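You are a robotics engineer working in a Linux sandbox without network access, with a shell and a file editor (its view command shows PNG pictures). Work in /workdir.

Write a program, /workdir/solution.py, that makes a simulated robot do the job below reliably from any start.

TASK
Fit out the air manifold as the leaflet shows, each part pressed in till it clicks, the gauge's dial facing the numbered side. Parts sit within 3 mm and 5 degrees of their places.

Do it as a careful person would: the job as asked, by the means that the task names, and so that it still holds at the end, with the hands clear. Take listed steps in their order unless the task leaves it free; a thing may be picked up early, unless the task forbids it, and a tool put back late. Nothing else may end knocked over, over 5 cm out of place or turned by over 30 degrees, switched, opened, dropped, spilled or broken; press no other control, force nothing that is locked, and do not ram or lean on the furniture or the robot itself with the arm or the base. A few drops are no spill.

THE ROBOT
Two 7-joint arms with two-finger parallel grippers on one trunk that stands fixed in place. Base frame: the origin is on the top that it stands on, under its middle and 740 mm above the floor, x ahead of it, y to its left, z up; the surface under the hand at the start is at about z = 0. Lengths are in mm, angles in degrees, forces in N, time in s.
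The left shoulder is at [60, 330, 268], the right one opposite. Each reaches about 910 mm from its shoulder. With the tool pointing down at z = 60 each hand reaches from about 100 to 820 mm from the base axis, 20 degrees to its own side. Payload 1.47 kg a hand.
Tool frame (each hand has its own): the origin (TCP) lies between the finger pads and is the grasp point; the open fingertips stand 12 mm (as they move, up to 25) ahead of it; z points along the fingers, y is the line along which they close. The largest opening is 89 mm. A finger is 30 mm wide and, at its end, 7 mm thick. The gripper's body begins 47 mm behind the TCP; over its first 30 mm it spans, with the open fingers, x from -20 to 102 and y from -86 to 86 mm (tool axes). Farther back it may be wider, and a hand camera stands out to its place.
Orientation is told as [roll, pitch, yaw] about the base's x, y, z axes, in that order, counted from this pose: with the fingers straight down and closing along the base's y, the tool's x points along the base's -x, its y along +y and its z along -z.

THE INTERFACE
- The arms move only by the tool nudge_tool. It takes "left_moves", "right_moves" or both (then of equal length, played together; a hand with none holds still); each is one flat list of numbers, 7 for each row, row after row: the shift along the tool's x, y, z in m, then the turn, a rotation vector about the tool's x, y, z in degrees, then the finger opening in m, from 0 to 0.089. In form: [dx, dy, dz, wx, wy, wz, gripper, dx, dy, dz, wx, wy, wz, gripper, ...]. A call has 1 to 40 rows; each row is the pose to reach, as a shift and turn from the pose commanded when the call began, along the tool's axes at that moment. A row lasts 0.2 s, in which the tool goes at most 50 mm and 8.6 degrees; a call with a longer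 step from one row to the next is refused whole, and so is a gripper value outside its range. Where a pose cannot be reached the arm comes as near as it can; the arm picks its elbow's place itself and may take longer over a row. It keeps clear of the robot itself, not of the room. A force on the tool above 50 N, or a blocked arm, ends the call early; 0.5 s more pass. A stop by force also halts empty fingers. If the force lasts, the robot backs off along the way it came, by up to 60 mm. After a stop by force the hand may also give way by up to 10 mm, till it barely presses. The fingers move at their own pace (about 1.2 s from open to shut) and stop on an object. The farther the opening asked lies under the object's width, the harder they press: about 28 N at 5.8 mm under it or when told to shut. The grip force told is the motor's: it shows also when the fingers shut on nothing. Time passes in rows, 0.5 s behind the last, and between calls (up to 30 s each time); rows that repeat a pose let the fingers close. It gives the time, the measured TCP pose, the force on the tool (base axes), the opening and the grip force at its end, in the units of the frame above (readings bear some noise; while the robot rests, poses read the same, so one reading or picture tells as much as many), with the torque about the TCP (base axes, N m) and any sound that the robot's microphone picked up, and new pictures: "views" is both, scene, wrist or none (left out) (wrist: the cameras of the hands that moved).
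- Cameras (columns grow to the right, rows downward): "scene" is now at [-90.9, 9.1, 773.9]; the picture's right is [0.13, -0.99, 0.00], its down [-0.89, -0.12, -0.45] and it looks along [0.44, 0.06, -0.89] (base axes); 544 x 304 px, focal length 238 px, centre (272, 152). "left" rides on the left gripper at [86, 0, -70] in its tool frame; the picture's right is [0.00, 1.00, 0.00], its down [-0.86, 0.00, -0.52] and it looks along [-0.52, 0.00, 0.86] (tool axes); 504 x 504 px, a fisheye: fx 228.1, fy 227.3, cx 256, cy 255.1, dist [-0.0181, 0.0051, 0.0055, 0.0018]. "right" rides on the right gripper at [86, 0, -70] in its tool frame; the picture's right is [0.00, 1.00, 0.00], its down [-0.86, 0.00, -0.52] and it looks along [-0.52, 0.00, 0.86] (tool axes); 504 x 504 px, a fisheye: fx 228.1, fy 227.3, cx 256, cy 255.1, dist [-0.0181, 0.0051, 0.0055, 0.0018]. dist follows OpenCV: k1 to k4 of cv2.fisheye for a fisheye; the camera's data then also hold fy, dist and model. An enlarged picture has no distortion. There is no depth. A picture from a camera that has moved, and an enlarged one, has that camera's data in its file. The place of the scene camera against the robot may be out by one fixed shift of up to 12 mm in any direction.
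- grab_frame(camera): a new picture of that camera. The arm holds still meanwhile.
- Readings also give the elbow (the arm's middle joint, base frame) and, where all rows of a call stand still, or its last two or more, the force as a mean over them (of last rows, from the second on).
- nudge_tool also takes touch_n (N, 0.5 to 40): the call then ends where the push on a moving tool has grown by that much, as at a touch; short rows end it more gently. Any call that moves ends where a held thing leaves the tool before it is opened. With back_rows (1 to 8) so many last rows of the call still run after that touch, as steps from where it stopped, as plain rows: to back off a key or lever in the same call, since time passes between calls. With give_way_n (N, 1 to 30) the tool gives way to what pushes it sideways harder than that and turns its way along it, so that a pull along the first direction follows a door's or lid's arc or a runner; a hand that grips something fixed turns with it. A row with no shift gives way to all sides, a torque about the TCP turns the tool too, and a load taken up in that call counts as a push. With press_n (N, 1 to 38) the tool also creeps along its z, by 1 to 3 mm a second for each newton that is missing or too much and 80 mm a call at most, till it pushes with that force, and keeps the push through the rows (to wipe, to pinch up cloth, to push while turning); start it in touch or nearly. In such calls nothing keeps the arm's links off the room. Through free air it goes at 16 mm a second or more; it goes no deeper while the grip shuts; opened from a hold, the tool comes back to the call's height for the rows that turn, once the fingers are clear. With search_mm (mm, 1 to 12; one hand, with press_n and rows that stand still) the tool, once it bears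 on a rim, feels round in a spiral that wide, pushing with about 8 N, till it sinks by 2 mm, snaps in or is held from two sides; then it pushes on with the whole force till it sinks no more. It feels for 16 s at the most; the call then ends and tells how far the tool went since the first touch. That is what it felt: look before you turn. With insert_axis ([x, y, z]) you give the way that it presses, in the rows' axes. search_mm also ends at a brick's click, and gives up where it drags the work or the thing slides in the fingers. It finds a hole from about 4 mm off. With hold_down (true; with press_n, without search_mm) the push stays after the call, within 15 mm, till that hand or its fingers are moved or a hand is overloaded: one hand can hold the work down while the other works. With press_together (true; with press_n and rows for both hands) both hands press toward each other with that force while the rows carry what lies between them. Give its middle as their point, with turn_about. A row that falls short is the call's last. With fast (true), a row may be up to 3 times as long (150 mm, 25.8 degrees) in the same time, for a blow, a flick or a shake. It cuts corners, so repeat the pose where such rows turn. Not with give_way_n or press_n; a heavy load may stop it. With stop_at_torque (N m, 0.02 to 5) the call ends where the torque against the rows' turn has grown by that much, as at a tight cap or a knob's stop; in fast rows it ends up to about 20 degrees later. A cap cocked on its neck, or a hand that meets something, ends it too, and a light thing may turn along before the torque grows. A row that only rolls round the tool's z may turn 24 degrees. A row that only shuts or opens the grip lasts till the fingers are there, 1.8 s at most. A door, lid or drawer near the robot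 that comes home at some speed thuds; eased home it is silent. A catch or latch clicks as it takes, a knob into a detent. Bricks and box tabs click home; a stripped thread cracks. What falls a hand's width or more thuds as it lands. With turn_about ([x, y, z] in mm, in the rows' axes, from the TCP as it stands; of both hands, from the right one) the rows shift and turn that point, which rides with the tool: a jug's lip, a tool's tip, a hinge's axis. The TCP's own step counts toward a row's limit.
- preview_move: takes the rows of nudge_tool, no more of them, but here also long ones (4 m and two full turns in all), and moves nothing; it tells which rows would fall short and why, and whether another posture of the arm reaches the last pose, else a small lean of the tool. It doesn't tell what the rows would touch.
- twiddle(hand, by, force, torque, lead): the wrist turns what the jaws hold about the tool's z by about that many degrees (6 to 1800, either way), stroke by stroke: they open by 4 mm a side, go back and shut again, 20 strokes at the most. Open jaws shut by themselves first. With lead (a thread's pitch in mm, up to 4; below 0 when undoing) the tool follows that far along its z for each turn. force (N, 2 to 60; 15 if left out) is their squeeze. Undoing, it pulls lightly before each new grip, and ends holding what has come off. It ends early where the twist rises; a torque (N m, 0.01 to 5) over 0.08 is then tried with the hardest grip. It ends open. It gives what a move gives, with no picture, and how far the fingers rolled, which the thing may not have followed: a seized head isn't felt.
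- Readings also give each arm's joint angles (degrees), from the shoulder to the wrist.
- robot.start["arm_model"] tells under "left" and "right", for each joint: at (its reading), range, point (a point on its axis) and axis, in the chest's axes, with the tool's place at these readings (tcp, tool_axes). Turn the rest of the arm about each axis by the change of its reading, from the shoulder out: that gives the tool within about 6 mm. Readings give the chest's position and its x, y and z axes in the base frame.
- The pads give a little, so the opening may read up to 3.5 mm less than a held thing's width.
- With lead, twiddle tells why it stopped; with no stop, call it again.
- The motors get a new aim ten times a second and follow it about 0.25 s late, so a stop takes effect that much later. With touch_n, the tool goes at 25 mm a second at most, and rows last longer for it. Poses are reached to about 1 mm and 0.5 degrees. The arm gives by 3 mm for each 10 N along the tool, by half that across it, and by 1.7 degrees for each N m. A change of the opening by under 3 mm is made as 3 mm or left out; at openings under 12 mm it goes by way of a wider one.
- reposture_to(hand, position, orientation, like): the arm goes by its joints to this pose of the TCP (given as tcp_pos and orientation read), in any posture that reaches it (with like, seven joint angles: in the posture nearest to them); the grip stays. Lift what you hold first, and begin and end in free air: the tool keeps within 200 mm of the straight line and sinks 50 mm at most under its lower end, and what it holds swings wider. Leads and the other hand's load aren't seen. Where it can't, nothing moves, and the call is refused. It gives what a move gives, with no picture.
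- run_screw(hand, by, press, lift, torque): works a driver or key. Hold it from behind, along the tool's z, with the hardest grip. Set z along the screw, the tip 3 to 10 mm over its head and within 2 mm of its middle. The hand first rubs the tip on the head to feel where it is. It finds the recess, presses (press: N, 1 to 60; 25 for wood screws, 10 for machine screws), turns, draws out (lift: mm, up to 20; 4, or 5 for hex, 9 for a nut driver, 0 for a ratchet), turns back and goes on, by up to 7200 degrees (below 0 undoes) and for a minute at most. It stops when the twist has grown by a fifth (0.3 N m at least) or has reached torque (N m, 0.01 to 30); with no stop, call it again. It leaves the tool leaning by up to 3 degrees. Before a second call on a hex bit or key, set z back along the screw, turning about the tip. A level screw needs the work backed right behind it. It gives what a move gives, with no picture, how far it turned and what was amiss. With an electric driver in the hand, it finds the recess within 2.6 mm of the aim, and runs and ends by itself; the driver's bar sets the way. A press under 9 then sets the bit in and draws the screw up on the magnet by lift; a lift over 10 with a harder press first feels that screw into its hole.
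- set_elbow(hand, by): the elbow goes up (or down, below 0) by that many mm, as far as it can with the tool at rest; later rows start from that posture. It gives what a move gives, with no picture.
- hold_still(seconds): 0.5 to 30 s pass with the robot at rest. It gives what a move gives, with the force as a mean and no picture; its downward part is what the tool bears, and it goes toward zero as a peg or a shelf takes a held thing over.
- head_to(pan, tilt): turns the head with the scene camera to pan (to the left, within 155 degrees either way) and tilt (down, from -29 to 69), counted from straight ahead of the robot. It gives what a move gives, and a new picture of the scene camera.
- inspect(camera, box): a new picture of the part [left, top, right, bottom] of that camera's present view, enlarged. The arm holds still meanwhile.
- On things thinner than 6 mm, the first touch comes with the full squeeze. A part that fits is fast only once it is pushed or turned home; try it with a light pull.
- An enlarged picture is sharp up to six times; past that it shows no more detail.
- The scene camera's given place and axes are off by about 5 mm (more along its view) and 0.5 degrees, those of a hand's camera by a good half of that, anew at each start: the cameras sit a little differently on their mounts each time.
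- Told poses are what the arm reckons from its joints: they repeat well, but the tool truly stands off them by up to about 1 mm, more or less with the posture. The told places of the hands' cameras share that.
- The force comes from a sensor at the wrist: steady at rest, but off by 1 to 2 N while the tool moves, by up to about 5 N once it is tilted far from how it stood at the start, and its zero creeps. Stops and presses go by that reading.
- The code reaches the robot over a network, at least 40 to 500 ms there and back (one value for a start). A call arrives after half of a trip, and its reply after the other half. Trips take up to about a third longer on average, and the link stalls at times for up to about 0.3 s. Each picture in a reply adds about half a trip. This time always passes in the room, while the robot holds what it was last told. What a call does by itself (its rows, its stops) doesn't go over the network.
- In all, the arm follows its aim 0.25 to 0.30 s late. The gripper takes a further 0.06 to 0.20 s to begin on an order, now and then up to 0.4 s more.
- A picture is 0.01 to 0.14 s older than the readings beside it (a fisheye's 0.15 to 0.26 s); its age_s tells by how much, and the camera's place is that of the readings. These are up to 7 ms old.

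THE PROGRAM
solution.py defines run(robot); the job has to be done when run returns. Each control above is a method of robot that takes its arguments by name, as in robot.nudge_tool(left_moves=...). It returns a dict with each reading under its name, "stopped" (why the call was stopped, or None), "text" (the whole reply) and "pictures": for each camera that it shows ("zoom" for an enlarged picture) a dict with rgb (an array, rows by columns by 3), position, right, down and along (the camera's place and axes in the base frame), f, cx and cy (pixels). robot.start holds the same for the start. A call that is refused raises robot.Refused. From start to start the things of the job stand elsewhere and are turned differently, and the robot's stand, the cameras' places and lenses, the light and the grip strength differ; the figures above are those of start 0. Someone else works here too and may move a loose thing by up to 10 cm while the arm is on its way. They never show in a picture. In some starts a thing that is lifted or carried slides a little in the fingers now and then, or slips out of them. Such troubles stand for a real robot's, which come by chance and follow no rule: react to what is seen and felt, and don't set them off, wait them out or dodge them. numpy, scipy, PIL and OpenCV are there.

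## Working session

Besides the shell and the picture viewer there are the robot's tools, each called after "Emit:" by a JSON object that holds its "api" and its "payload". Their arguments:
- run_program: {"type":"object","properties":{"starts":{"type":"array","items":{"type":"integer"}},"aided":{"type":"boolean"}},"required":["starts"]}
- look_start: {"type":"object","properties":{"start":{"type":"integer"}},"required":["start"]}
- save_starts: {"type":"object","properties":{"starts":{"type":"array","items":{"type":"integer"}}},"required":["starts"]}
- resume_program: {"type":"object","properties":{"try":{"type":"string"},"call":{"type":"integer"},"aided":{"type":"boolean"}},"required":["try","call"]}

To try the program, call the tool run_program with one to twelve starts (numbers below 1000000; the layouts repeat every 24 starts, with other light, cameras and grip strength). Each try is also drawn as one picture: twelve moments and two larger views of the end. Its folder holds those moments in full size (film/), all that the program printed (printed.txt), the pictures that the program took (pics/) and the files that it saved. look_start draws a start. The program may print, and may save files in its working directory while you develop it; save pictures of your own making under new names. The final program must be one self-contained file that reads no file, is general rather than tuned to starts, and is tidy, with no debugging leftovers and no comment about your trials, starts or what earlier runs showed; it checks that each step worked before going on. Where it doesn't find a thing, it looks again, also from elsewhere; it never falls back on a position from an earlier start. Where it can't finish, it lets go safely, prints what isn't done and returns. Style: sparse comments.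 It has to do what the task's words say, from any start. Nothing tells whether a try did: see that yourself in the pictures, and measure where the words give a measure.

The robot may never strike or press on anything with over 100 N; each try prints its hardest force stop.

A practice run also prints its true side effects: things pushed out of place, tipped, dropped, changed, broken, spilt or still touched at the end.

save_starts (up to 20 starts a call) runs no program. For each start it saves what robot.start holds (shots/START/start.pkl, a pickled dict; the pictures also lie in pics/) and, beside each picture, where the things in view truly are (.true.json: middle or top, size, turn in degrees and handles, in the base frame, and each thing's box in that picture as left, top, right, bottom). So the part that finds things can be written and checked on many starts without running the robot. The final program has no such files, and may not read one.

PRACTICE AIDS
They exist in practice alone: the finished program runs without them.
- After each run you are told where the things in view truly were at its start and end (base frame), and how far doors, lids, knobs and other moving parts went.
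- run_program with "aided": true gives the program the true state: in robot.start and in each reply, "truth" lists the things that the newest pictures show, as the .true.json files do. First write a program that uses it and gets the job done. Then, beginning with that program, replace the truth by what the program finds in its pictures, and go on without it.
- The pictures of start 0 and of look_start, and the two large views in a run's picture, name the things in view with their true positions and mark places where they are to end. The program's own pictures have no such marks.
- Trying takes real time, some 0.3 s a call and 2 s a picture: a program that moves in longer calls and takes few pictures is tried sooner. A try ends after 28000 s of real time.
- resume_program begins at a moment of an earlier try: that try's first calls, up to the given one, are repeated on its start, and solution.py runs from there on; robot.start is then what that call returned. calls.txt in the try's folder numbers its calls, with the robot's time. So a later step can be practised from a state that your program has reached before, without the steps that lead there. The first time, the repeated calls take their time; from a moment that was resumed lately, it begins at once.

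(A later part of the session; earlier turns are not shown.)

```bash
cd /workdir && cat src/c_shape.py src/d_view.py
```

```text
# ---------------------------------------------------------------- the shapes of things

ANY, BRASS, BLUE, ORANGE, YELLOW, BRONZE, RED, STEEL, BLACK, PAPER = range(10)


def circle(radius, height, spacing):
    around = heading(np.linspace(0, 360, int(2 * np.pi * radius / spacing) + 4, endpoint=False))
    return radius * around + height * EZ, np.cross(EZ, around)


class Turned:
    """A body of revolution. Each corner of its outline is (radius, height, paint up to the next corner),
    with a last 0 where the corner makes no visible edge."""

    def __init__(self, *outline, T=np.eye(4)):
        self.T = T
        self.corners = np.array([c[:2] for c in outline], float)
        self.sides = np.roll(self.corners, -1, 0) - self.corners
        self.normals = unit(self.sides[:, ::-1] * (1, -1))
        rims = [circle(*c[:2], 2.0) for c in outline if c[0] and len(c) == 3]
        self.rims = [np.vstack(r) for r in zip(*rims)]
        spots = []
        for corner, side, normal, (_, _, paint, *_) in zip(self.corners, self.sides, self.normals, outline):
            count = int(round(norm(side) / 3.5))
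            for share in (np.arange(count) + 0.5) / max(count, 1) if paint else ():
                points, along = circle(*corner + share * side, 3.5)
                spots.append(np.c_[points, normal[0] * np.cross(along, EZ) + normal[1] * EZ, [paint] * len(points)])
        self.spots = np.vstack(spots)
        tenths = np.round(self.corners * 10 + (0, 20)).astype(np.int32)
        section = cv2.fillPoly(np.zeros(tenths.max(0)[::-1] + 20, "u1"), [tenths], 1)
        self.solid = cv2.erode(section, np.ones((3, 3))) > 0

    def contains(self, points):
        row = np.clip(points[..., 2] * 10 + 20.5, 0, self.solid.shape[0] - 1).astype(int)
        return self.solid[row, np.minimum(norm(points[..., :2]) * 10 + 0.5, self.solid.shape[1] - 1).astype(int)]

    def edges(self, eye):
        points, along = [self.rims[0]], [self.rims[1]]
        for (r, h), side, (out, up) in zip(self.corners, self.sides, self.normals):
            facing = (r - up / max(out, 1e-6) * (eye[2] - h)) / (norm(eye[:2]) + 1e-6)
            if out > 0.5 and abs(facing) < 1 and side[1] > 2:
                share = (np.arange(side[1] // 1.5) + 0.5)[:, None] / (side[1] // 1.5)
                for radial in heading(yaw_of(eye) + np.degrees(np.arccos(facing)) * np.array([1, -1])):
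                    line = side[0] * radial + side[1] * EZ
                    points.append(r * radial + h * EZ + share * line)
                    along.append(np.tile(unit(line), (len(share), 1)))
        return np.vstack(points), np.vstack(along)


class Plate:
    """A box seen from above: the outline of its top face, and holes (x, y, radius) in it."""

    def __init__(self, half_x, half_y, height, paint, holes=(), spacing=4.0, T=np.eye(4)):
        self.T, self.box = T, slab(pose(), half_x, half_y, 0, height)
        rims = [(points + (x, y, 0), along) for x, y, r in holes for points, along in [circle(r, height, spacing / 2)]]
        for along, across, length, offset in ((EX, EY, half_x, half_y), (EY, EX, half_y, half_x)):
            line = np.linspace(5 - length, length - 5, int(2 * length / spacing))[:, None] * along + height * EZ
            rims += [(line + s * offset * across, np.tile(along, (len(line), 1))) for s in (1, -1)]
        self.rims = [np.vstack(r) for r in zip(*rims)]
        grid = np.stack(np.meshgrid(*(np.linspace(4 - h, h - 4, int(h / spacing) + 2) for h in (half_x, half_y))), -1)
        grid = grid.reshape(-1, 2)
        for x, y, r in holes:
            grid = grid[norm(grid - (x, y)) > r + 2]
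        self.spots = np.c_[grid, np.tile((height, 0, 0, 1, paint), (len(grid), 1))]

    def contains(self, points):
        return (np.abs(points - self.box.T[:3, 3]) < self.box.half - 0.2).all(-1)

    def edges(self, eye):
        return self.rims


Features = namedtuple("Features", "edges along spots paints")


def features(bodies, T, eye):
    """The edge points and the painted spots of the bodies that face the eye unhidden, in the base frame."""
    frames = [T @ body.T for body in bodies]
    edges, along, spots, paints = [], [], [], []
    for body, F in zip(bodies, frames):
        own_eye = apply(inverse(F), eye)
        points, tangents = body.edges(own_eye)
        facing = body.spots[(unit(own_eye - body.spots[:, :3]) * body.spots[:, 3:6]).sum(1) > 0.35]
        edges.append(apply(F, points))
        along.append(tangents @ F[:3, :3].T)
        spots.append(apply(F, facing[:, :3]))
        paints.append(facing[:, 6].astype(int))
    edges, along, spots, paints = map(np.concatenate, (edges, along, spots, paints))
    points = np.vstack([edges, spots])
    rays = points[:, None] + unit(eye - points)[:, None] * np.geomspace(0.6, 45, 16)[:, None]
    seen = ~np.any([body.contains(apply(inverse(F), rays)).any(1) for body, F in zip(bodies, frames)], 0)
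    edge_seen, spot_seen = seen[:len(edges)], seen[len(edges):]
    return Features(edges[edge_seen], along[edge_seen], spots[spot_seen], paints[spot_seen])


def cartridge(r):
    return [Turned((r - 2.5, 0, ANY, 0), (r - 1.65, 0.7, BRASS), (r - 1.65, 2.8, ANY), (r - 1.65, 4.5, BRASS),
                   (r - 1.65, 8.2, ANY), (r - 1.65, 10.1, BRASS), (r - 1.65, 13.7, BRASS, 0), (r, 13.7, BRASS),
                   (r, 22.6, ANY), (r - 0.4, 23, BRASS, 0), (r - 3.75, 23, ANY), (r - 4.55, 21.9, BRASS),
                   (r - 4.55, 13, ANY), (r - 6.65, 11.6, BRASS), (r - 6.65, 0, ANY))]


def collet(r, paint):
    return [Turned((r - 2.7, 0, ANY, 0), (r - 2.2, 0.5, BRASS), (r - 2.2, 9.1, ANY, 0), (r, 9.1, paint),
                   (r, 16.2, ANY), (r - 0.8, 17, paint), (r - 3.3, 17, ANY), (r - 4.45, 15.8, paint),
                   (r - 4.45, 8.8, BRASS), (r - 4.45, 0, ANY))]


def lying(tilt, height, middle, roll=0):
    return pose((0, 0, height), turn(EY * tilt) @ turn(EZ * roll)) @ pose((0, 0, -middle))


class Kind:
    """One sort of part. Its origin is the foot of its stem, and its z points to its head.

    `solids` are (radius, from, to), the stem first. Taken from the head's end, the fingertips reach down to
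    `hold` and close to `width`. `rests` are the ways it lies about, `upsets` those after a fall.
    `seat` is the height of its foot when fitted, and `mouth` that of the hole it goes into."""

    def __init__(self, name, bodies, paint, solids, hold, width, rests, upsets, seat, mouth):
        self.name, self.bodies, self.paint, self.solids = name, bodies, paint, solids
        self.hold, self.width, self.seat, self.mouth = hold, width, seat, mouth
        self.rests, self.upsets = rests, upsets
        self.neck, self.length = solids[0][2], solids[-1][2]
        self.middle = EZ * self.length / 2
        self.skin = np.vstack([apply(body.T, np.vstack([body.rims[0], body.spots[:, :3]])) for body in bodies])

    def boxes(self, T):
        boxes = [rod(T, *solid) for solid in self.solids]
        return boxes[:-1] + [rod(T @ DIAL, 19.6, 0, 20)] if self is GAUGE else boxes


class Part:
    """A part seen on the table, or held: then `T` is its pose in the tool frame."""

    def __init__(self, kind, T, score=1.0):
        self.kind, self.T, self.score = kind, T, score
        self.spoiled = []

    def middle(self):
        return apply(self.T, self.kind.middle)

    def spheres(self):
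        along = [chain(r, 3, (0, 0, low + min(r, (high - low) / 2)), (0, 0, high - min(r, (high - low) / 2)))
                 for r, low, high in self.kind.solids]
        return carried(self.T[None], np.vstack(along))[0]


def ring(name, bodies, paint, r, stem, neck, length, seat, mouth):
    solids = [(stem, 0, neck), (r, neck, length)]
    upsets = [lying(180, length / 2, length / 2), lying(83, r - 0.4, length / 2)]
    return Kind(name, bodies, paint, solids, neck + 0.5, 2 * r, [pose()], upsets, seat, mouth)


def plug(name, bodies, paint, solids, hold, width, rests, upsets=()):
    return Kind(name, bodies, paint, solids, hold, width, [*rests, pose((0, 0, 4.5))], list(upsets), 32, 55)


LARGE = ring("large cartridge", cartridge(14.05), BRASS, 14.05, 12.4, 13.7, 23, 24, 38)
SMALL = ring("small cartridge", cartridge(11.8), BRASS, 11.8, 10.15, 13.7, 23, 24, 38)
BLUE_COLLET = ring("blue collet", collet(11.75, BLUE), BLUE, 11.75, 9.5, 9.1, 17, 38, 47)
ORANGE_COLLET = ring("orange collet", collet(9.57, ORANGE), ORANGE, 9.57, 7.3, 9.1, 17, 38, 47)
HOSE_TAIL = plug("hose tail", [
    Turned((6, 0, ANY), (7, 0, STEEL), (7, 23.4, ANY), (9, 23.4, ANY), (9, 25, ANY), (5.6, 25, STEEL),
           (5.6, 39, ANY, 0), (6.4, 39, STEEL), (5.6, 45, ANY, 0), (6.4, 45, STEEL), (5.3, 51, ANY),
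           (3.85, 51, ANY), (3.85, 24, ANY, 0), (6, 22, ANY, 0))],
    STEEL, [(7, 0, 23), (9, 23, 25), (6.4, 25, 51)], 29, 12.5, [lying(96, 9, 25.5)])
STOPPER = plug("stopper", [
    Turned((0, 0, YELLOW), (5.9, 0, ANY), (7.05, 1.2, YELLOW, 0), (7.05, 23, YELLOW), (9.9, 23, YELLOW),
           (9.9, 26, ANY), (8.4, 26, YELLOW, 0), (8.4, 41.5, ANY), (8, 42, YELLOW, 0), (0, 42, ANY))],
    YELLOW, [(7, 0, 23), (9.9, 23, 26), (8.4, 26, 42)], 29, 16.8, [lying(83, 9.6, 21)], [lying(180, 21, 21)])
SILENCER = plug("silencer", [
    Turned((0, 0, BRASS), (4, 0, ANY), (5, 1, BRASS, 0), (5, 23, BRASS, 0), (8.6, 23, BRASS), (8.6, 31, ANY),
           (7.5, 31, BRONZE, 0), (5.5, 48, ANY), (4.5, 49, BRONZE, 0), (0, 49, ANY))],
    BRONZE, [(5, 0, 23), (9, 23, 31), (7.5, 31, 49)], 24, 16.5, [lying(90, 8, 24.5)])
# The gauge's dial faces along its y.
DIAL = pose((0, -10, 54.5), turn(EX * -90))
GAUGE = plug("gauge", [
    Turned((0, 0, BRASS), (4, 0, ANY), (5, 1, BRASS, 0), (5, 23, BRASS, 0), (7.5, 23, BRASS), (7.5, 31, ANY),
           (4, 31, BRASS, 0), (4, 36, ANY, 0), (0, 36, ANY)),
    Turned((0, 0, BLACK), (18.5, 0, ANY), (19.6, 1.2, BLACK), (19.6, 20, ANY), (17.5, 20, PAPER), (0, 20, ANY), T=DIAL)],
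    BRASS, [(5, 0, 23), (8, 23, 35), (19.6, 35, 74)], 45, 20, [lying(90, 10, 37, -90), lying(90, 10, 37, 90)])
KINDS = (LARGE, SMALL, BLUE_COLLET, ORANGE_COLLET, HOSE_TAIL, STOPPER, SILENCER, GAUGE)

# The leaflet's steps: a kind of part and the number of its port.
STEPS = [(LARGE, 1), (LARGE, 2), (SMALL, 3), (LARGE, 4), (SMALL, 5),
         (BLUE_COLLET, 1), (BLUE_COLLET, 2), (ORANGE_COLLET, 3), (BLUE_COLLET, 4), (ORANGE_COLLET, 5),
         (HOSE_TAIL, 1), (STOPPER, 2), (HOSE_TAIL, 4), (SILENCER, 5), (GAUGE, 3)]

# The block's x runs from port 1 to port 5; its numbered side faces along -y.
PORTS, BLOCK_TOP = np.arange(-80.0, 81, 40), 38.0
BLOCK = [Plate(101.5, 21.8, BLOCK_TOP, RED, [(x, 0, r) for x, r in zip(PORTS, (13.5, 13.5, 11.4, 13.5, 11.4))])]


# ---------------------------------------------------------------- pictures

# Hue and its spread, and the least saturation, of each coloured paint against the bare table.
HUES = {BRASS: (70, 12, 0.2), BLUE: (-116, 14, 0.2), ORANGE: (37, 11, 0.35), YELLOW: (80, 7, 0.6),
        BRONZE: (57, 7, 0.5), RED: (9, 10, 0.4)}
DISC = cv2.getStructuringElement(cv2.MORPH_ELLIPSE, (17, 17))


def ramp(x, low, high):
    return np.clip((x - low) / (high - low), 0, 1)


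def blur(image, sigma):
    return cv2.GaussianBlur(image, (0, 0), sigma)


def sample(image, pixels):
    maps = pixels.astype(np.float32)
    return cv2.remap(image, maps[..., 0], maps[..., 1], cv2.INTER_LINEAR, borderMode=cv2.BORDER_CONSTANT)


class View:
    """An undistorted picture with its camera. `usable` is zero where the robot hides the room."""

    def __init__(self, picture, correction=np.eye(4), tint=None):
        self.T = correction @ pose(picture["position"], np.column_stack([picture[k] for k in ("right", "down", "along")]))
        self.eye, self.f = self.T[:3, 3], picture["f"]
        self.centre = np.array([picture["cx"], picture["cy"]]) - 0.5
        self.rgb = picture["rgb"]
        self.shade = blur(np.log(self.rgb.astype(np.float32) + 12), 0.7)
        self.chroma = -np.diff(self.shade, axis=2)
        self.usable = np.pad(np.ones(np.subtract(self.rgb.shape[:2], 6), np.float32), 3)
        self.tint = self._commonest_tint() if tint is None else tint
        self._maps = {}

    def _commonest_tint(self):
        chroma = blur(self.chroma, 2)[::4, ::4][self.rgb[::4, ::4, 1] > 60]
        tint = np.median(chroma, 0)
        for width in (0.1, 0.05, 0.03, 0.02, 0.02):
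            tint = np.average(chroma, 0, np.exp(-(norm(chroma - tint) / width) ** 2) + 1e-9)
        return tint.astype(np.float32)

    def project(self, points):
        p = (points - self.eye) @ self.T[:3, :3]
        return self.centre + self.f * p[..., :2] / np.maximum(p[..., 2:], 1.0)

    def on_level(self, pixels, height):
        rays = np.concatenate([(pixels - self.centre) / self.f, np.ones_like(pixels[..., :1])], -1) @ self.T[:3, :3].T
        return self.eye + rays * (height - self.eye[2]) / np.minimum(rays[..., 2:], -1e-3)

    def grain(self, point):
        """The size of a pixel at that point, in mm."""
        return np.dot(point - self.eye, self.T[:3, 2]) / self.f

    def shrink(self, point, step):
        return max(1, int(round(0.7 * step / self.grain(point))))

    def sees(self, points):
        column, row = np.clip(self.project(points).round(), 0, np.subtract(self.usable.shape[::-1], 1)).astype(int).T
        return self.usable[row, column] > 0.5

    def outline(self, points):
        """A mask of the convex hull of the points."""
        hull = cv2.convexHull(np.clip(self.project(points), -3000, 3000).round().astype(np.int32))
        return cv2.fillConvexPoly(np.zeros(self.usable.shape, "u1"), hull, 1) > 0

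    def hide(self, spheres):
        ring = heading(np.arange(0, 360, 30))
        for *middle, radius in spheres:
            if np.dot(middle - self.eye, self.T[:3, 2]) > radius and norm(middle - self.eye) > 1.2 * radius:
                facing = axes(middle - self.eye, self.T[:3, 0] + 0.1 * self.T[:3, 1])
                self.usable[self.outline(middle + radius * ring @ facing.T)] = 0

    def maps(self, shrink):
        """Reduced maps: the sharp edges by direction, and how well each paint fits."""
        if shrink not in self._maps:
            def reduced(image):
                return cv2.resize(image, None, fx=1 / shrink, fy=1 / shrink, interpolation=cv2.INTER_AREA)

            sharp = self.shade - 0.8 * blur(self.shade, 2.5)
            gx, gy = cv2.Sobel(sharp, -1, 1, 0) / 8, cv2.Sobel(sharp, -1, 0, 1) / 8
            edges = blur(np.dstack([(gx * gx - gy * gy).sum(2), 2 * (gx * gy).sum(2)]), 1.0)
            edges = reduced(blur(edges / (norm(edges)[..., None] + 0.0008), 0.3 * shrink))
            edges *= 1.3 / (norm(edges)[..., None] + 0.3)
            u, v = np.moveaxis(reduced(self.chroma) - self.tint, -1, 0)
            hue, saturation = np.degrees(np.arctan2(v, u)), np.hypot(u, v)
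            light = reduced(self.shade[..., 1])
            light = light - np.median(light)
            paints = {paint: np.exp(-((hue - mean) / spread) ** 4) * ramp(saturation, 0.6 * least, least)
                      for paint, (mean, spread, least) in HUES.items()}
            glare = ramp(reduced(self.rgb[..., :2].max(2).astype(np.float32)), 235, 250) * (u < 0.2)
            paints[BRASS] = np.maximum(paints[BRASS] * ramp(saturation, 1.0, 0.7), 0.8 * glare)
            grey = ramp(saturation, 0.25, 0.12)
            streak = cv2.morphologyEx(blur(np.clip(-v, 0, 0.08), 1.0), cv2.MORPH_TOPHAT, DISC)
            brighter = ramp(light - blur(light, 8), -0.5, -0.2)
            paints[STEEL] = grey * (0.1 + 0.9 * ramp(streak, 0.012, 0.03) * brighter)
            paints[BLACK], paints[PAPER] = grey * ramp(light, 0, -0.3), grey * ramp(light, -0.3, 0)
            usable = reduced(self.usable)
            self._maps[shrink] = (np.dstack([edges * usable[..., None], usable]),
                                  {paint: (fit * usable).astype(np.float32) for paint, fit in paints.items()})
        return self._maps[shrink]

    def sharp_edges(self):
        """The pixels on edges that are too sharp to be shadows."""
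        fine = blur(self.shade, 0.8)
        slope = np.sqrt((cv2.Sobel(fine, -1, 1, 0) ** 2 + cv2.Sobel(fine, -1, 0, 1) ** 2).mean(2)) / 8
        crest = slope - blur(slope, 4) > max(0.008, 2.2 * np.median(slope))
        count, labels, stats, _ = cv2.connectedComponentsWithStats((crest & (self.usable > 0)).astype("u1"))
        return (stats[:, cv2.CC_STAT_AREA] > 12)[labels] & (labels > 0)

    def normals(self, points, along):
        return unit(self.project(points + 0.05 * along) - self.project(points))[:, ::-1] * (1, -1)

    def scores(self, bodies, T, offsets, step, count=90):
        """How well the shape fits at each offset from the pose, for offsets that lie `step` mm apart."""
        shrink = self.shrink(T[:3, 3] + offsets.mean(0), step)
        edge_map, paint_maps = self.maps(shrink)
        edges, along, spots, paints = features(bodies, T, self.eye - offsets.mean(0))
        moved = (offsets @ self.T[:3, :3]).astype(np.float32)

        def read(image, points):
            p = ((points - self.eye) @ self.T[:3, :3]).astype(np.float32)[:, None] + moved
            scale = np.float32(self.f / shrink) / np.maximum(p[..., 2], 1)
            x, y = (p[..., k] * scale + np.float32((self.centre[k] + 0.5) / shrink - 0.5) for k in (0, 1))
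            return cv2.remap(image, x, y, cv2.INTER_LINEAR, borderMode=cv2.BORDER_CONSTANT)

        few = np.linspace(0, len(edges) - 1, min(count, len(edges))).astype(int)
        nx, ny = self.normals(edges[few] + offsets.mean(0), along[few]).T.astype(np.float32)
        found = read(edge_map, edges[few])
        seen = np.maximum(found[..., 2].mean(0), 0.6)
        edge = ((nx * nx - ny * ny) @ found[..., 0] + (2 * nx * ny) @ found[..., 1]) / len(few) / seen
        around = heading(np.arange(0, 360, 20)) @ self.T[:3, :3].T
        beyond = edges[(edges @ around.T).argmax(0)] + 5 * around
        colour = 1.0
        for paint in set(paints):
            points = spots[paints == paint]
            fit = read(paint_maps[paint], points[::len(points) // 20 + 1]).mean(0) / seen
            if paint not in (BLACK, PAPER):
                fit = fit * (1 - read(paint_maps[paint], beyond).mean(0))
            colour = colour * (0.05 + 0.95 * np.minimum(fit, 1)) ** (len(points) / len(spots))
        return (0.7 * edge + 0.3) * colour

    def nearest_edges(self, points, along, reach):
        """Looks across each expected edge for a step in the picture: its pixel, the way across, and a weight."""
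        pixels, across = self.project(points), self.normals(points, along)
        offsets = np.linspace(-1, 1, 41) * (2 * reach + 2)
        lines = pixels[:, None] + across[:, None] * offsets[:, None]
        forward, aside = 0.7 * across[:, None], across[:, None, ::-1] * (1, -1)
        step = norm(np.mean([sample(self.shade, lines + s * aside + forward)
                             - sample(self.shade, lines + s * aside - forward) for s in (-1.5, 0, 1.5)], 0))
        before, here, after = step[:, :-2], step[:, 1:-1], step[:, 2:]
        merit = ((here > before) & (here >= after)) * here ** 2 / (here ** 2 + 0.008)
        merit = merit * np.exp(-0.5 * (offsets[1:-1] / reach) ** 2)
        best = (np.arange(len(points)), merit.argmax(1))
        between = 0.5 * (before - after)[best] / np.minimum(before + after - 2 * here, -1e-6)[best]
        found = offsets[1:-1][best[1]] + np.clip(between, -1, 1) * (offsets[1] - offsets[0])
        return pixels + across * found[:, None], across, merit[best]


def nudged(T, change, centre):
    """Shifts a pose by change[:3] and turns it by change[3:] about the centre."""
    R = turn(change[3:])
    return pose(centre + change[:3] + R @ (T[:3, 3] - centre), R @ T[:3, :3])


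def refine(views, bodies, T, freedom, reach=1.2, centre=EZ * 15):
    """Pulls a shape's edges onto the pictures' edges. `freedom` has a row for each way that it may move:
    a shift and turn that would be no surprise. Returns the pose and the share of its edges that were found."""
    start, centre, amounts = T, apply(T, centre), np.zeros(len(freedom))
    for window in np.geomspace(reach, 0.15, 8):
        matches = []
        for view in views:
            edges, along, _, _ = features(bodies, T, view.eye)
            seen = view.sees(edges)
            if seen.sum() > max(8, 0.15 * len(seen)):
                width = max(window / view.grain(centre), 0.8)
                pixels, across, merit = view.nearest_edges(edges[seen], along[seen], width)
                matches.append((view, apply(inverse(T), edges[seen]), pixels, across * (merit / width)[:, None], merit))
        if not matches:
            return T, 0.0

        def misses(a):
            P = nudged(start, a @ freedom, centre)
            return np.concatenate([((v.project(apply(P, p)) - u) * n).sum(1) for v, p, u, n, _ in matches])

        base = misses(amounts)
        J = np.column_stack([(misses(amounts + 0.01 * e) - base) / 0.01 for e in np.eye(len(amounts))])
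        amounts = amounts - np.linalg.solve(J.T @ J + np.eye(len(amounts)), J.T @ base + amounts)
        T = nudged(start, amounts @ freedom, centre)
    return T, float(np.concatenate([m[-1] for m in matches]).mean())


def grid(half_x, half_y, step):
    x, y = (np.arange(-(h // step), h // step + 1) * step for h in (half_x, half_y))
    return np.stack(np.meshgrid(x, y, [0.0]), -1).reshape(-1, 3)


def search(view, bodies, poses, offsets, step, count=1):
    """The best few placings of a shape, as (score, pose), that lie apart from each other."""
    scores = np.array([np.concatenate([view.scores(bodies, T, some, step) for some in
                                       np.array_split(offsets, len(offsets) // 20000 + 1)]) for T in poses])
    best = []
    for _ in range(count):
        i, k = np.unravel_index(scores.argmax(), scores.shape)
        best.append((float(scores[i, k]), shifted(poses[i], offsets[k])))
        alike = [np.trace(T[:3, :3].T @ poses[i][:3, :3]) > 2.9 for T in poses]
        scores[np.ix_(alike, norm(offsets - offsets[k]) < 1.6 * step)] = -1
    return best
```

```bash
cd /workdir && cat src/d_wfind.py src/d_xroom.py
```

```text
# ---------------------------------------------------------------- finding things

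BOARD = 16.0  # the height of the kit boards


def headings(kind, rest, step):
    """The rest pose turned all ways that look different."""
    alike = abs(rest[2, 2]) > 0.99 and kind is not GAUGE
    return [pose(R=turn(EZ * yaw)) @ rest for yaw in ([0] if alike else np.arange(0, 360, step))]


def promising(view, paint, area, step, tile=50):
    """Tiles of the places on the table that show both the paint and sharp edges."""
    shrink = view.shrink(area.mean(0), step)
    edges, paints = view.maps(shrink)
    pixels = (view.project(area + 10 * EZ)[:, None] + 0.5) / shrink - 0.5
    colour, busy = (np.concatenate([sample(blur(image, 4), some)[:, 0] for some in np.array_split(pixels, 8)])
                    for image in (paints[paint], norm(edges[..., :2])))
    area = area[(colour > (0.45 if paint == STEEL else 0.12)) & (busy > 0.2)]
    tiles = np.round(area[:, :2] / tile) @ (1, 1000)
    return [area[tiles == t] for t in np.unique(tiles) if (tiles == t).sum() * step ** 2 > 30]


def fit(views, kind, poses, freedom):
    """Refines each pose and returns the best as a part."""
    fits = [refine(views, kind.bodies, T, np.diag(freedom), centre=kind.middle) for T in poses]
    return Part(kind, *max(fits, key=lambda f: f[1]))


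def spot(view, kind, area, step, thorough=False):
    """Whatever looks like this kind of part within an area of the table; `thorough` tries all ways it may lie."""
    parts = []
    for tile in promising(view, kind.paint, area, step):
        for rest in kind.rests + kind.upsets * thorough:
            mark = kind.skin[np.abs(kind.skin[:, 2] - (12 if kind is GAUGE else 0.7 * kind.length)) < 5].mean(0)
            poses = [shifted(T, -apply(T, mark) * (1, 1, 0)) for T in headings(kind, rest, 6 * step)]
            high = apply(rest, mark)[2]
            levels = [0.0] + [BOARD] * (thorough and high < 20)
            offsets = np.vstack([view.on_level(view.project(tile + 10 * EZ), high + z) - high * EZ for z in levels])
            found = [(score, T) for score, T in search(view, kind.bodies, poses, offsets, step, 6) if score > 0.2]
            while found:
                score, first = found[0]
                middle = apply(first, kind.middle)
                same = [norm(apply(T, kind.middle) - middle) < 12 for _, T in found]
                tries = [T for (_, T), s in zip(found, same) if s][:3]
                if kind is HOSE_TAIL:
                    tries += [nudged(T, np.r_[0, 0, 0, 0, 0, 180], middle) for T in tries]
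                part = fit([view], kind, tries, (3, 3, 1, 3, 3, 6))
                part.coarse, part.fine = score, part.score  #DEV
                part.score *= np.sqrt(score)
                parts.append(part)
                found = [f for f, s in zip(found, same) if not s]
    return parts


def distinct(parts):
    """Of the parts that were seen at the same place, only the best fitting."""
    kept = []
    for part in sorted(parts, key=lambda p: -p.score):
        if all(min(box.distance(part.middle()) for box in k.kind.boxes(k.T)) > 2 for k in kept):
            kept.append(part)
    return kept


def flat(T):
    return pose(T[:3, 3] * (1, 1, 0), turn(EZ * yaw_of(T[:3, 0])))


def block_places(view):
    """Rough poses of the block in a distant view, the likeliest first."""
    area = grid(240, 640, 5) + (330, 0, 0)
    found = []
    for tile in promising(view, RED, area, 5, 200):
        offsets = view.on_level(view.project(tile + 10 * EZ), BLOCK_TOP) - BLOCK_TOP * EZ
        found += search(view, BLOCK, [pose(R=turn(EZ * yaw)) for yaw in range(0, 180, 4)], offsets, 5)
    return sorted(found, key=lambda f: -f[0])


def fit_block(view, near, half, bodies=BLOCK):
    """The block's pose and score in a close view, searched around a rough pose."""
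    poses = [near @ pose(R=turn(EZ * yaw)) for yaw in np.arange(-(half // 5), half // 5 + 1) * 1.5]
    T = search(view, bodies, poses, grid(half, half, 2), 2)[0][1]
    fits = [refine([view], bodies, T @ pose(R=turn(EZ * flip)), np.diag([3, 3, 4, 0.5, 0.5, 2]), 3, EZ * BLOCK_TOP)
            for flip in (0, 180)]
    return max(fits, key=lambda f: f[1])


def calibrate(sightings):
    """How each camera truly sits on its gripper, and where the block is, from (hand, tool pose, view, block pose)."""
    marks = np.array([(x, y, BLOCK_TOP) for x in (-80, 0, 80) for y in (-15, 15)], float)
    names = sorted({name for name, *_ in sightings})
    first = flat(sightings[0][3])

    def unpack(x):
        corrections = {name: nudged(np.eye(4), c, CAMERA[:3, 3]) for name, c in zip(names, x[3:].reshape(-1, 6))}
        return corrections, nudged(first, np.r_[x[:2], 0, 0, 0, x[2]], first[:3, 3])

    def misses(x):
        corrections, block = unpack(x)
        apart = [(view.project(apply(tool @ inverse(corrections[name]) @ inverse(tool) @ block, marks))
                  - view.project(apply(seen, marks))).ravel() * view.grain(block[:3, 3]) / 0.3
                 for name, tool, view, seen in sightings]
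        return np.concatenate(apart + [(x[3:].reshape(-1, 6) / (3, 3, 3, 0.4, 0.4, 0.4)).ravel()])

    result = least_squares(misses, np.zeros(3 + 6 * len(names)), loss="soft_l1", f_scale=3)
    return *unpack(result.x), 0.3 * np.sqrt(np.mean(result.fun ** 2))


def stereo(a, b, size=560, f=230.0):
    """The points in space that two views, a short way apart, agree on."""
    along = unit(b.eye - a.eye)
    facing = axes(a.T[:3, 2] - along * (a.T[:3, 2] @ along), along)
    rays = np.dstack([*(np.mgrid[:size, :size][::-1] - size / 2) / f, np.ones((size, size))]) @ facing.T
    images, usable = [], []
    for view in (a, b):
        pixels = view.project(view.eye + 100 * rays)
        grey = sample(view.shade.mean(2), pixels)
        images.append(np.clip((blur(grey, 0.8) - blur(grey, 4)) * 400, -128, 127))
        usable.append(cv2.erode(sample(view.usable, pixels), np.ones((15, 15))) > 0.9)
    matcher = cv2.StereoSGBM_create(20, 64, 7, 200, 800, 1, 0, 25, 30, 1)
    shift = matcher.compute(*(np.pad(image + 128, ((0, 0), (84, 0))).astype("u1") for image in images))[:, 84:] / 16
    columns = np.clip(np.arange(size) - shift, 0, size - 1).round().astype(int)
    own, twin = images[0], np.take_along_axis(images[1], columns, 1)
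    good = (shift > 20) & usable[0] & np.take_along_axis(usable[1], columns, 1)
    good &= blur(np.abs(cv2.Sobel(own, -1, 1, 0)), 1.5) > 64
    good &= blur(own * twin, 3) > 0.85 * np.sqrt(blur(own * own, 3) * blur(twin * twin, 3))
    return a.eye + rays[good] * (f * norm(b.eye - a.eye) / shift[good])[:, None]


def standing_cards(points):
    """A box for each broad, tall thing among the points, reaching down to the table and back behind its face."""
    points = points[(points[:, 2] > 55) & (points[:, 0] > 380) & (np.abs(points[:, :2]) < 1200).all(1)]
    cells = tuple((points[:, :2] // 10 + 120).astype(int).T)
    count = np.zeros((241, 241), np.float32)
    np.add.at(count, cells, 1)
    labels = cv2.connectedComponents(cv2.dilate((count > 5).astype("u1"), np.ones((3, 3))))[1]
    boxes = []
    for label in range(1, labels.max() + 1):
        own = face = points[labels[cells] == label]
        if (count[labels == label] > 5).sum() < 30:
            continue
        for _ in range(5):
            middle, normal = face.mean(0), np.linalg.eigh(np.cov(face.T))[1][:, 0]
            off = np.abs((own - middle) @ normal)
            face = own[off < max(3 * np.median(off), 5)]
        normal = normal * np.sign(normal[2] - normal[0])
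        T = pose(middle, axes(normal, np.cross(EZ, normal)))
        left, right = np.percentile(apply(inverse(T), face)[:, 0], (0.2, 99.8))
        foot = -middle[2] / max(T[2, 1], 0.3)
        boxes.append(slab(T @ pose(((left + right) / 2, foot + 140, 0)), (right - left) / 2 + 4, 165, -150, 3))
    return boxes


# ---------------------------------------------------------------- what is known of the room

class Room:
    CORNER = np.array([-150.0, -800.0, 0.0])

    def __init__(self):
        self.trunk, self.fitted, self.loose = [], [], []
        self.cards = [slab(pose((1000, 0, 0)), 520, 2000, 0, 160), slab(pose((1000, 0, 0)), 470, 2000, 0, 280)]
        self.block = self.middle = None
        self.clutter = np.ones((900, 2000), bool)  # the table in 1 mm cells: not known to be bare

    def port(self, number, height):
        """The pose of a part in a port; a gauge so placed faces the numbered side."""
        return self.block @ pose((PORTS[number - 1], 0, height), turn(EZ * 180))

    def block_bodies(self):
        bodies = list(BLOCK)
        for kind, number in self.fitted:
            for body in kind.bodies:
                bodies.append(copy.copy(body))
                bodies[-1].T = inverse(self.block) @ self.port(number, kind.seat) @ body.T
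        return bodies

    def fixtures(self):
        y = self.middle or 0.0
        walls = [slab(pose((0, side * (max(520, side * y + 600) + 500), 0)), 2000, 500, 0, 2000) for side in (1, -1)]
        boxes = self.trunk + self.cards + walls + [slab(pose((1210, 0, 0)), 500, 2000, 0, 2000)]
        if self.block is not None:
            boxes += [slab(self.block, 102, 22.5, 0, BLOCK_TOP), slab(self.block, 102, 36, 0, 5),
                      slab(self.block @ pose((-104, 0, 0)), 5, 9, 0, 28)]
        return boxes + [box for kind, number in self.fitted for box in kind.boxes(self.port(number, kind.seat))]

    def things(self, but=None):
        parts = [part for part in self.loose if part is not but and part.score > 0.45]
        return self.fixtures() + [box for part in parts for box in part.kind.boxes(part.T)]

    def boxes(self):
        """What a travelling arm stays out of: the known things, and a layer for all the others."""
        if self.middle is None:
            return self.fixtures() + [slab(pose(), 2000, 2000, -200, 115)]
        beside = [slab(pose((0, self.middle + side * 1430, 0)), 2000, 1000, 0, 115) for side in (1, -1)]
        return self.things() + beside + [slab(pose(), 2000, 2000, -200, 55)]

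    def area(self, view, middle, half, step):
        """The places around a point where the view could show a loose part."""
        area = grid(half, half, step) + middle * (1, 1, 0)
        ground = np.c_[area + 9 * EZ, np.zeros(len(area))]
        free = box_gap(ground[:, None], self.fixtures(), 5.0) > 1
        area = area[free & (area[:, 0] > -60)]
        return area[view.sees(area + 9 * EZ)] if len(area) else area

    def note_clutter(self, view, middle, half, but=None):
        edges = view.sharp_edges()
        if but:
            for radius, low, high in but.kind.solids:
                skin = but.kind.skin[(but.kind.skin[:, 2] > low - 0.5) & (but.kind.skin[:, 2] < high + 0.5)]
                edges[view.outline((apply(but.T, skin)[:, None] + 2.5 * heading(np.arange(0, 360, 45))).reshape(-1, 3))] = 0
        cells = np.round(grid(half, half, 1) + middle * (1, 1, 0) - self.CORNER)
        cells = cells[((cells[:, :2] >= 0) & (cells[:, :2] < self.clutter.shape)).all(1)]
        cells = cells[view.sees(cells + self.CORNER + 9 * EZ)]
        column, row = view.project(cells + self.CORNER + 9 * EZ).round().astype(int).T
        width = max(1, int(round(0.8 / view.grain(middle))))
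        self.clutter[tuple(cells[:, :2].astype(int).T)] = cv2.dilate(edges.astype("u1"), np.ones((width, width)))[row, column]

    def elbow_room(self, points):
        """How far each point is, seen from above, from anything that lies on the table."""
        free = cv2.distanceTransform((~self.clutter).astype("u1"), cv2.DIST_L2, 5)
        cells = np.clip(np.round(points - self.CORNER)[..., :2], 0, np.subtract(free.shape, 1)).astype(int)
        return free[cells[..., 0], cells[..., 1]]


# ---------------------------------------------------------------- grasps

# `use` is "head" for a hold that can insert the part, "stem" for one that can hand it over, else "move".
Grasp = namedtuple("Grasp", "T width opening use cost")


def centred(kind, T, width):
    """A part's pose in the tool frame once the pads have closed on it."""
    axis = T[:3, 2]
    if abs(axis[1]) > 0.8:
        return shifted(T, -apply(T, kind.middle)[1] * EY)
    held = np.array([0, 0, tip_depth(width) - 6])
    pivot = T[:3, 3] + axis * np.clip((held - T[:3, 3]) @ axis, 0, kind.length)
    R = swing(axis, axis * (1, 0, 1))
    if kind is GAUGE and abs(T[1, 1]) > 0.8:
        R = swing(R @ T[:3, 1], EY * np.sign(T[1, 1])) @ R
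    elif kind is GAUGE and width > 30:
        pivot, R = apply(T @ DIAL, 10 * EZ), np.eye(3)
    return pose(pivot * (1, 0, 1) + R @ (T[:3, 3] - pivot), R @ T[:3, :3])


def grasp_at(tip, R, width, use, cost, floor=2.0):
    """Grasps with the middle of the fingertips at `tip`, raised to keep their corners off the table."""
    grasps = []
    for gap, extra in ((5.0, 0.0), (2.5, 1.5)):
        sag = PAD * abs(R[2, 0]) + (width / 2 + gap + 7) * abs(R[2, 1])
        raised = tip + EZ * max(0.0, floor + sag - tip[2])
        grasps.append(Grasp(pose(raised - tip_depth(width) * R[:, 2], R), width, width + 2 * gap, use, cost + extra))
    return grasps


def end_grasps(part):
    """Holds along the axis of a part that stands on one of its ends."""
    kind, T = part.kind, part.T
    upright = T[2, 2] > 0
    depth, width = (kind.hold, kind.width) if upright else (min(kind.neck - 2, 15), 2 * kind.solids[0][0])
    down = -T[:3, 2] * np.sign(T[2, 2])
    rolls = (0, 180) if kind is GAUGE else range(0, 360, 15)
    grasps = []
    for roll in rolls:
        R = axes(down, T[:3, :3] @ heading(roll))
        for aside, tilt, higher in ((0, 0, 0), (4, 0, 0), (-4, 0, 0), (9, 0, 0), (-9, 0, 0), (0, 0, 3.5),
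                                    (0, 15, 0), (0, -15, 0), (-5, 30, 0), (5, -30, 0)):
            use = ("head" if upright else "stem") if abs(aside) < 5 and not tilt and angle(down, -EZ) < 8 else "move"
            tip = apply(T, EZ * depth) + aside * R[:, 0] - higher * down
            grasps += grasp_at(tip, R @ turn(EY * tilt), width, use, abs(aside) / 2 + abs(tilt) / 6 + 2 * higher)
    return grasps


def side_grasps(part):
    """Holds from above on a part that lies on its side."""
    kind, T = part.kind, part.T
    (stem, _, neck), (head, shoulder, length) = kind.solids[0], kind.solids[-1]
    thickest = max(r for r, _, _ in kind.solids)
    reach = min(neck - 4, kind.hold - 4)
    holds = [(reach - PAD, 0, 2 * stem, "stem", 0), (reach - PAD - 5, 0, 2 * stem, "stem", 3)]
    if kind is GAUGE:
        holds += [(54.5, yaw, 39.2, "move", 0) for yaw in range(-45, 46, 15)]
    else:
        holds += [(length / 2, 0, 2 * thickest, "move", 0), (length + 3, 0, 2 * head, "move", 2)]
        holds += [(length / 2, 90, length, "move", 3)]
    grasps = []
    for height, yaw, width, use, cost in holds:
        middle = apply(T, EZ * height)
        for flip in (0, 180):
            level = axes(-EZ, heading(yaw_of(T[:3, 2]) + yaw + flip))
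            for tilt, lean, aside in ((0, 0, 0), (12, 0, 0), (-12, 0, 0), (0, 14, 0), (0, -14, 0), (0, 0, 9), (0, 0, -9)):
                R = level @ turn(EY * tilt) @ turn(EX * lean)
                if not aside or yaw == 90 or width > 30:
                    deep = apply(T, EZ * np.clip(height, 0, length))[2] - middle[2] - (2.5 if width > 30 else 6.5)
                    tip = middle - deep * R[:, 2] + aside * R[:, 0]
                    grasps += grasp_at(tip, R, width, use, cost + abs(tilt) / 4 + abs(lean) / 3 + abs(aside) / 4)
    return grasps


def free_grasps(part, room, seen):
    """The grasps that keep clear of the room, with what they risk added to their cost."""
    grasps = end_grasps(part) if abs(part.T[2, 2]) > 0.75 else side_grasps(part)
    poses = np.array([g.T for g in grasps])
    fingers = np.array([apply(g.T, finger_spheres(g.opening)[:, :3]) for g in grasps])
    fingers = np.dstack([fingers, np.broadcast_to(finger_spheres(0)[:, 3], fingers.shape[:2])])
    things = room.things(part)
    finger_gap = box_gap(fingers, things, 4.0)
    palm_gap = np.minimum(box_gap(carried(poses, PALM), things + [slab(pose(), 2000, 2000, -200, 30)], 25.0),
                          box_gap(carried(poses @ pose((0, 0, -40)), PALM), things, 25.0))
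    risk = np.maximum(0, 1 - finger_gap / 4) * 8 + np.maximum(0, 1 - palm_gap / 25) ** 2 * 12
    if seen:
        swept = np.array([apply(g.T, [(x, y * (g.opening / 2 + 7.5), tip_depth(g.opening))
                                      for x in np.linspace(-14, 14, 11) for y in np.linspace(-1, 1, 17)]) for g in grasps])
        room_left = room.elbow_room(swept) + np.maximum(0, swept[..., 2] - BOARD - 1) * 4
        risk += np.maximum(0, 1 - room_left.min(1) / 4) * 5 + np.minimum((room_left < 1).sum(1), 40) * 1.5
    for T in part.spoiled:
        risk += 25 * np.exp(-(norm(poses[:, :3, 3] - T[:3, 3]) / 5) ** 2 - (1 - np.abs(poses[:, :3, 1] @ T[:3, 1])) * 25)
    return [g._replace(cost=g.cost + r) for g, r, a, b in zip(grasps, risk, finger_gap, palm_gap) if a > 0 and b > 5]
```

```bash
cd /workdir && cat src/e_hand.py
```

```text
# ---------------------------------------------------------------- moving one hand

class Hand:
    """One arm with its gripper and camera, kept clear of the room and of its partner."""

    def __init__(self, robot, name, room):
        self.robot, self.name, self.room = robot, name, room
        self.arm = Arm(robot.start["arm_model"][name], pose(robot.start["chest position"]))
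        self.side = np.sign(self.arm.shoulder[1])
        self.partner = self.load = None
        self.clicked = False
        self.correction, self.tint = np.eye(4), None
        self.lens = robot.start["pictures"][name]
        self.random = np.random.default_rng(1)
        self._read(robot.start)
        self.aim, self.opening = self.T, min(self.width, 89.0)

    def _read(self, reply):
        turned = Rotation.from_euler("xyz", reply[self.name + "_orientation"], degrees=True).as_matrix()
        self.T = pose(reply[self.name + "_tcp_pos"], turned @ DOWN)
        self.q = np.array(reply[self.name + "_joint angles"], float)
        self.width = reply[self.name + "_grip_width"]
        self.force = np.array(reply[self.name + "_force"], float)

    def call(self, control, **arguments):
        try:
            reply = getattr(self.robot, control)(**arguments)
        except self.robot.Refused as refusal:
            raise Trouble(f"{control} was refused: {refusal}") from None
        for hand in (self, self.partner):
            if hand.name + "_orientation" in reply:
                hand._read(reply)
        self.clicked |= any(line.startswith("heard") and ("snap" in line or "click" in line)
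                            for line in reply["text"].splitlines())
        for hand in (self, self.partner):
            if hand.load and hand.width < hand.opening + 1.5:
                hand.aim = hand.T
                raise Lost(f"the {hand.load.kind.name} slipped out of the {hand.name} hand")
        return reply

    # Clearances

    def tool_spheres(self, opening=None):
        spheres = [PALM, finger_spheres(self.width if opening is None else opening)]
        return np.vstack(spheres + ([self.load.spheres()] if self.load else []))

    def body(self):
        """The spheres of the links and of the tool, where they are now."""
        links = self.arm.link_spheres(self.arm.frames(self.q[None]))
        return np.concatenate(links, 1), carried(self.T[None], self.tool_spheres())

    def arm_gap(self, Q, alone=False):
        """The least gap around the links; what the tool itself meets is judged elsewhere."""
        frames = self.arm.frames(Q)
        links = self.arm.link_spheres(frames)
        tool = carried(frames[:, 6] @ self.arm.tool, self.tool_spheres()[::2])
        inner, outer = np.concatenate(links[:4], 1), np.concatenate(links[2:], 1)
        gaps = [box_gap(outer, self.room.boxes(), 60.0), sphere_gap(inner, tool) - 8,
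                sphere_gap(np.concatenate(links[:2], 1), np.concatenate(links[4:], 1))]
        if not alone:
            partner_links, partner_tool = self.partner.body()
            gaps += [sphere_gap(outer, np.concatenate([partner_links, partner_tool[:, ::2]], 1)),
                     sphere_gap(tool, partner_links)]
        return np.min(gaps, 0)

    def tool_gap(self, T):
        tool = carried(T, self.tool_spheres())
        return np.minimum(box_gap(tool, self.room.boxes()), sphere_gap(tool, self.partner.body()[1]))

    def _slack(self, Q):
        return np.minimum(self.arm_gap(Q), self.tool_gap(self.arm.frames(Q)[:, 6] @ self.arm.tool)) - 18

    # Planning

    def postures(self, ways, costs, alone=False, seeds=6):
        """Ranks postures from which the tool can follow one of the ways, each a few poses in a row."""
        if not len(ways):
            return []
        ways = np.asarray(ways)
        starts = np.concatenate([self.arm.seeds(ways[:, 0], seeds), np.tile(self.q, (len(ways), 1, 1))], 1)
        index = np.repeat(np.arange(len(ways)), seeds + 1)
        begin = Q = starts.reshape(-1, 7)
        worst = np.zeros(len(Q))
        for step in range(ways.shape[1]):
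            after, good = self.arm.ik(ways[index, step], Q)
            if step == 0:
                begin = after
            else:
                good &= np.abs(after - Q).max(1) < 40
            Q, begin, index, worst = after[good], begin[good], index[good], worst[good]
            if not len(Q):
                return []
            worst = np.maximum(worst, self._strain(Q, alone))
        total = np.asarray(costs)[index] + worst + np.abs(begin - self.q).max(1) / 60
        return [Plan(total[i], index[i], begin[i]) for i in np.argsort(total) if np.isfinite(total[i])]

    def _strain(self, Q, alone):
        gap = self.arm_gap(Q, alone)
        spare = np.minimum(Q - self.arm.low, self.arm.high - Q)
        spare[:, 3] = np.minimum(spare[:, 3] + 8, Q[:, 3] - 20)
        strain = (np.maximum(0, 1 - spare / 30) ** 2).sum(1) * 12 + np.maximum(0, 1 - np.abs(Q[:, 5]) / 25) * 4
        strain += np.maximum(0, -55 - Q[:, 1]) / 4 + np.maximum(0, np.abs(Q[:, 2]) - 60) / 15
        return np.where(gap > 10, strain + np.maximum(0, 1 - gap / 55) ** 2 * 14, np.inf)

    def _route(self, goal):
        """Lazy search for a chain of straight joint moves through postures drawn around the direct one."""
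        nodes = np.array([self.q, goal])
        ends = np.minimum(self._slack(nodes) - 2, 0)

        def free(a, b):
            Q = np.linspace(nodes[a], nodes[b], int(np.abs(nodes[b] - nodes[a]).max() / 1.5) + 3)
            near = np.abs(Q[:, None] - nodes[:2]).max(-1) < 15
            need = (near * ends).min(1)
            return all((self._slack(Q[s]) >= need[s]).all() for s in (slice(2, None, 8), slice(None)))

        for spread in (0, 12, 25, 45, 70):
            if spread:
                share = self.random.choice([0, 0, 0.3, 0.5, 0.7, 1, 1], (200, 1))
                drawn = self.q + share * (goal - self.q) + self.random.normal(0, spread, (200, 7))
                drawn = np.clip(drawn, self.arm.low + 12, self.arm.high - 12)
                nodes = np.vstack([nodes[:2], nodes[2::3], drawn[self._slack(drawn) > 8]])
            apart = norm((nodes[:, None] - nodes) * (1, 1, 0.8, 0.8, 0.5, 0.5, 0.3)) + 10
            queue, came_from, tests = [(0.0, 0.0, 0, 0)], {}, 0
            while queue and tests < 350 and 1 not in came_from:
                _, length, node, before = heapq.heappop(queue)
                if node in came_from:
                    continue
                tests += 1
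                if node == 0 or free(before, node):
                    came_from[node] = before
                    for n in range(len(nodes)):
                        if n not in came_from:
                            further = length + apart[node, n]
                            heapq.heappush(queue, (further + 1.5 * apart[n, 1], further, n, node))
            if 1 in came_from:
                path = [1]
                while came_from[path[-1]]:
                    path.append(came_from[path[-1]])
                return nodes[path[::-1]]
        raise Trouble("no free way for the arm")

    # Moves

    def travel(self, goal):
        for corner in self._route(goal):
            legs = int(np.ceil((np.abs(corner - self.q) / (50, 40, 60, 50, 70, 70, 180)).max() + 1e-6))
            for q in np.linspace(self.q, corner, legs + 1)[1:]:
                T = self.arm.fk(q)
                angles = Rotation.from_matrix(T[:3, :3] @ DOWN).as_euler("xyz", degrees=True)
                reply = self.call("reposture_to", hand=self.name, position=T[:3, 3].tolist(),
                                  orientation=angles.tolist(), like=q.tolist())
                self._arrive(T, reply)
                if reply["stopped"] or np.abs(self.q - q).max() > 30:
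                    raise Trouble("the arm did not get where it was sent")

    def go(self, ways, costs):
        """Travels to the first pose of the best way that the arm can follow; returns that way's index."""
        failed = []
        for plan in self.postures(ways, costs):
            if len(failed) < 5 and all(np.abs(plan.q - q).max() > 20 for q in failed):
                try:
                    self.travel(plan.q)
                    if len(ways[plan.way]) == 1 or self._can_follow(ways[plan.way][1:]):
                        return plan.way
                except Lost:
                    raise
                except Trouble as trouble:
                    log("   go:", trouble)  #DEV
                    pass
                failed.append(plan.q)
        raise Trouble(f"the {self.name} hand cannot get there")

    def _row(self, T):
        change = inverse(self.aim) @ T
        return np.r_[change[:3, 3] / 1000, turn_vector(change[:3, :3])]

    def _can_follow(self, poses):
        rows = [float(v) for T in poses for v in (*self._row(T), self.opening / 1000)]
        return "fall short" not in self.call("preview_move", **{self.name + "_moves": rows})["text"]

    def _arrive(self, T, reply):
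        self.aim = T if not reply["stopped"] and norm(T[:3, 3] - self.T[:3, 3]) < 2 else self.T

    def move(self, T, step=25.0, rest=1, **options):
        """One straight move of the tool; returns the reply."""
        row = self._row(T)
        count = int(max(1, np.ceil(norm(row[:3]) * 1000 / step), np.ceil(norm(row[3:]) / 6)))
        rows = [float(v) for i in range(1, count + rest + 1) for v in (*row * min(i / count, 1), self.opening / 1000)]
        reply = self.call("nudge_tool", **{self.name + "_moves": rows}, **options)
        self._arrive(T, reply)
        return reply

    def slide(self, T):
        """A straight move that has to arrive."""
        if self.move(T)["stopped"] or norm(self.T[:3, 3] - T[:3, 3]) > 4:
            raise Trouble(f"the {self.name} hand was held up")

    def settle(self, T):
        """Slides to the pose and takes out what the arm missed it by."""
        self.slide(T)
        for _ in range(3):
            miss = T[:3, 3] - self.T[:3, 3]
            log("   settle", miss)  #DEV
            if norm(miss[:2]) > 0.35:
                self.slide(shifted(self.aim, miss))
            else:
                break

    def feel(self, T, force):
        """Moves towards the pose till it touches something; returns how far it stopped short."""
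        way = unit(T[:3, 3] - self.T[:3, 3])
        self.move(T, step=4.0, touch_n=force)
        return float((T[:3, 3] - self.T[:3, 3]) @ way)

    def press(self, force, rows=4):
        """Pushes straight down, giving way to the sides."""
        reply = self.call("nudge_tool", **{self.name + "_moves": [0, 0, 0, 0, 0, 0, self.opening / 1000] * rows},
                          press_n=force, give_way_n=1, insert_axis=(-self.T[2, :3]).tolist())
        self.aim = self.T
        log("   press", force, self.T[:3, 3], self.force, self.clicked)  #DEV
        return reply

    def grip(self, opening):
        opening = float(np.clip(opening, 0, 89))
        rows = 2 + int(abs(opening - self.width) / 20)
        self.opening = opening
        self.move(self.aim, rest=rows)

    def take(self, kind, T, width):
        """Closes on a part that lies at this pose between the fingers."""
        self.grip(width - 7)
        log("   take", kind.name, width, self.width, self.force)  #DEV
        if not width - 4.5 < self.width < width + 2.5:
            raise Trouble(f"the {kind.name} is not between the fingers")
        self.load = Part(kind, centred(kind, inverse(self.T) @ T, self.width))

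    def let_go(self, gap=3.5):
        self.load = None
        self.grip(self.width + 1 + 2 * gap)

    def park(self):
        spots = [pose((x, self.side * y, 400), tool_down(self.side * yaw))
                 for x in (200, 260) for y in (330, 400, 470, 530) for yaw in (0, 45, 90, 135)]
        if min(norm(T[:3, 3] - self.T[:3, 3]) for T in spots) > 10:
            self.go([[T] for T in spots], [(530 - abs(T[1, 3])) / 60 for T in spots])

    # Pictures

    def look(self, middle, half):
        """An enlarged picture that takes in `half` mm on all sides of a place."""
        middle = apply(inverse(self.T @ CAMERA), middle)
        p = middle + half * heading(np.arange(0, 360, 45)) @ axes(middle, EX).T
        pixels = unit(p[:, :2]) * np.radians(angle(p, EZ))[:, None] * self.lens["f"] + (self.lens["cx"], self.lens["cy"])
        size = len(self.lens["rgb"])
        half = np.clip(np.ptp(pixels, axis=0).max() / 2, size / 12, size / 2)
        middle = np.clip((pixels.min(0) + pixels.max(0)) / 2, half, size - half)
        reply = self.call("inspect", camera=self.name, box=[int(round(v)) for v in (*middle - half, *middle + half)])
        return View(reply["pictures"]["zoom"], self.T @ self.correction @ inverse(self.T), self.tint)

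    def mask(self, view):
        """Marks what the robot itself hides in a view."""
        for hand in (self, self.partner):
            links, tool = hand.body()
            view.hide(links[0])
            if hand is not self:
                view.hide(tool[0] + (0, 0, 0, 6))
        for finger in np.split(finger_spheres(self.width), 2):
            corners = finger[:, None, :3] + (finger[:, None, 3:] + 2) * np.vstack([np.eye(3), -np.eye(3)])
            view.usable[view.outline(apply(self.T, corners.reshape(-1, 3)))] = 0
        view.usable[view.outline(apply(self.T, [(x, y, -45) for x in (-30, 26) for y in (-60, 60)]))] = 0
        return view
```

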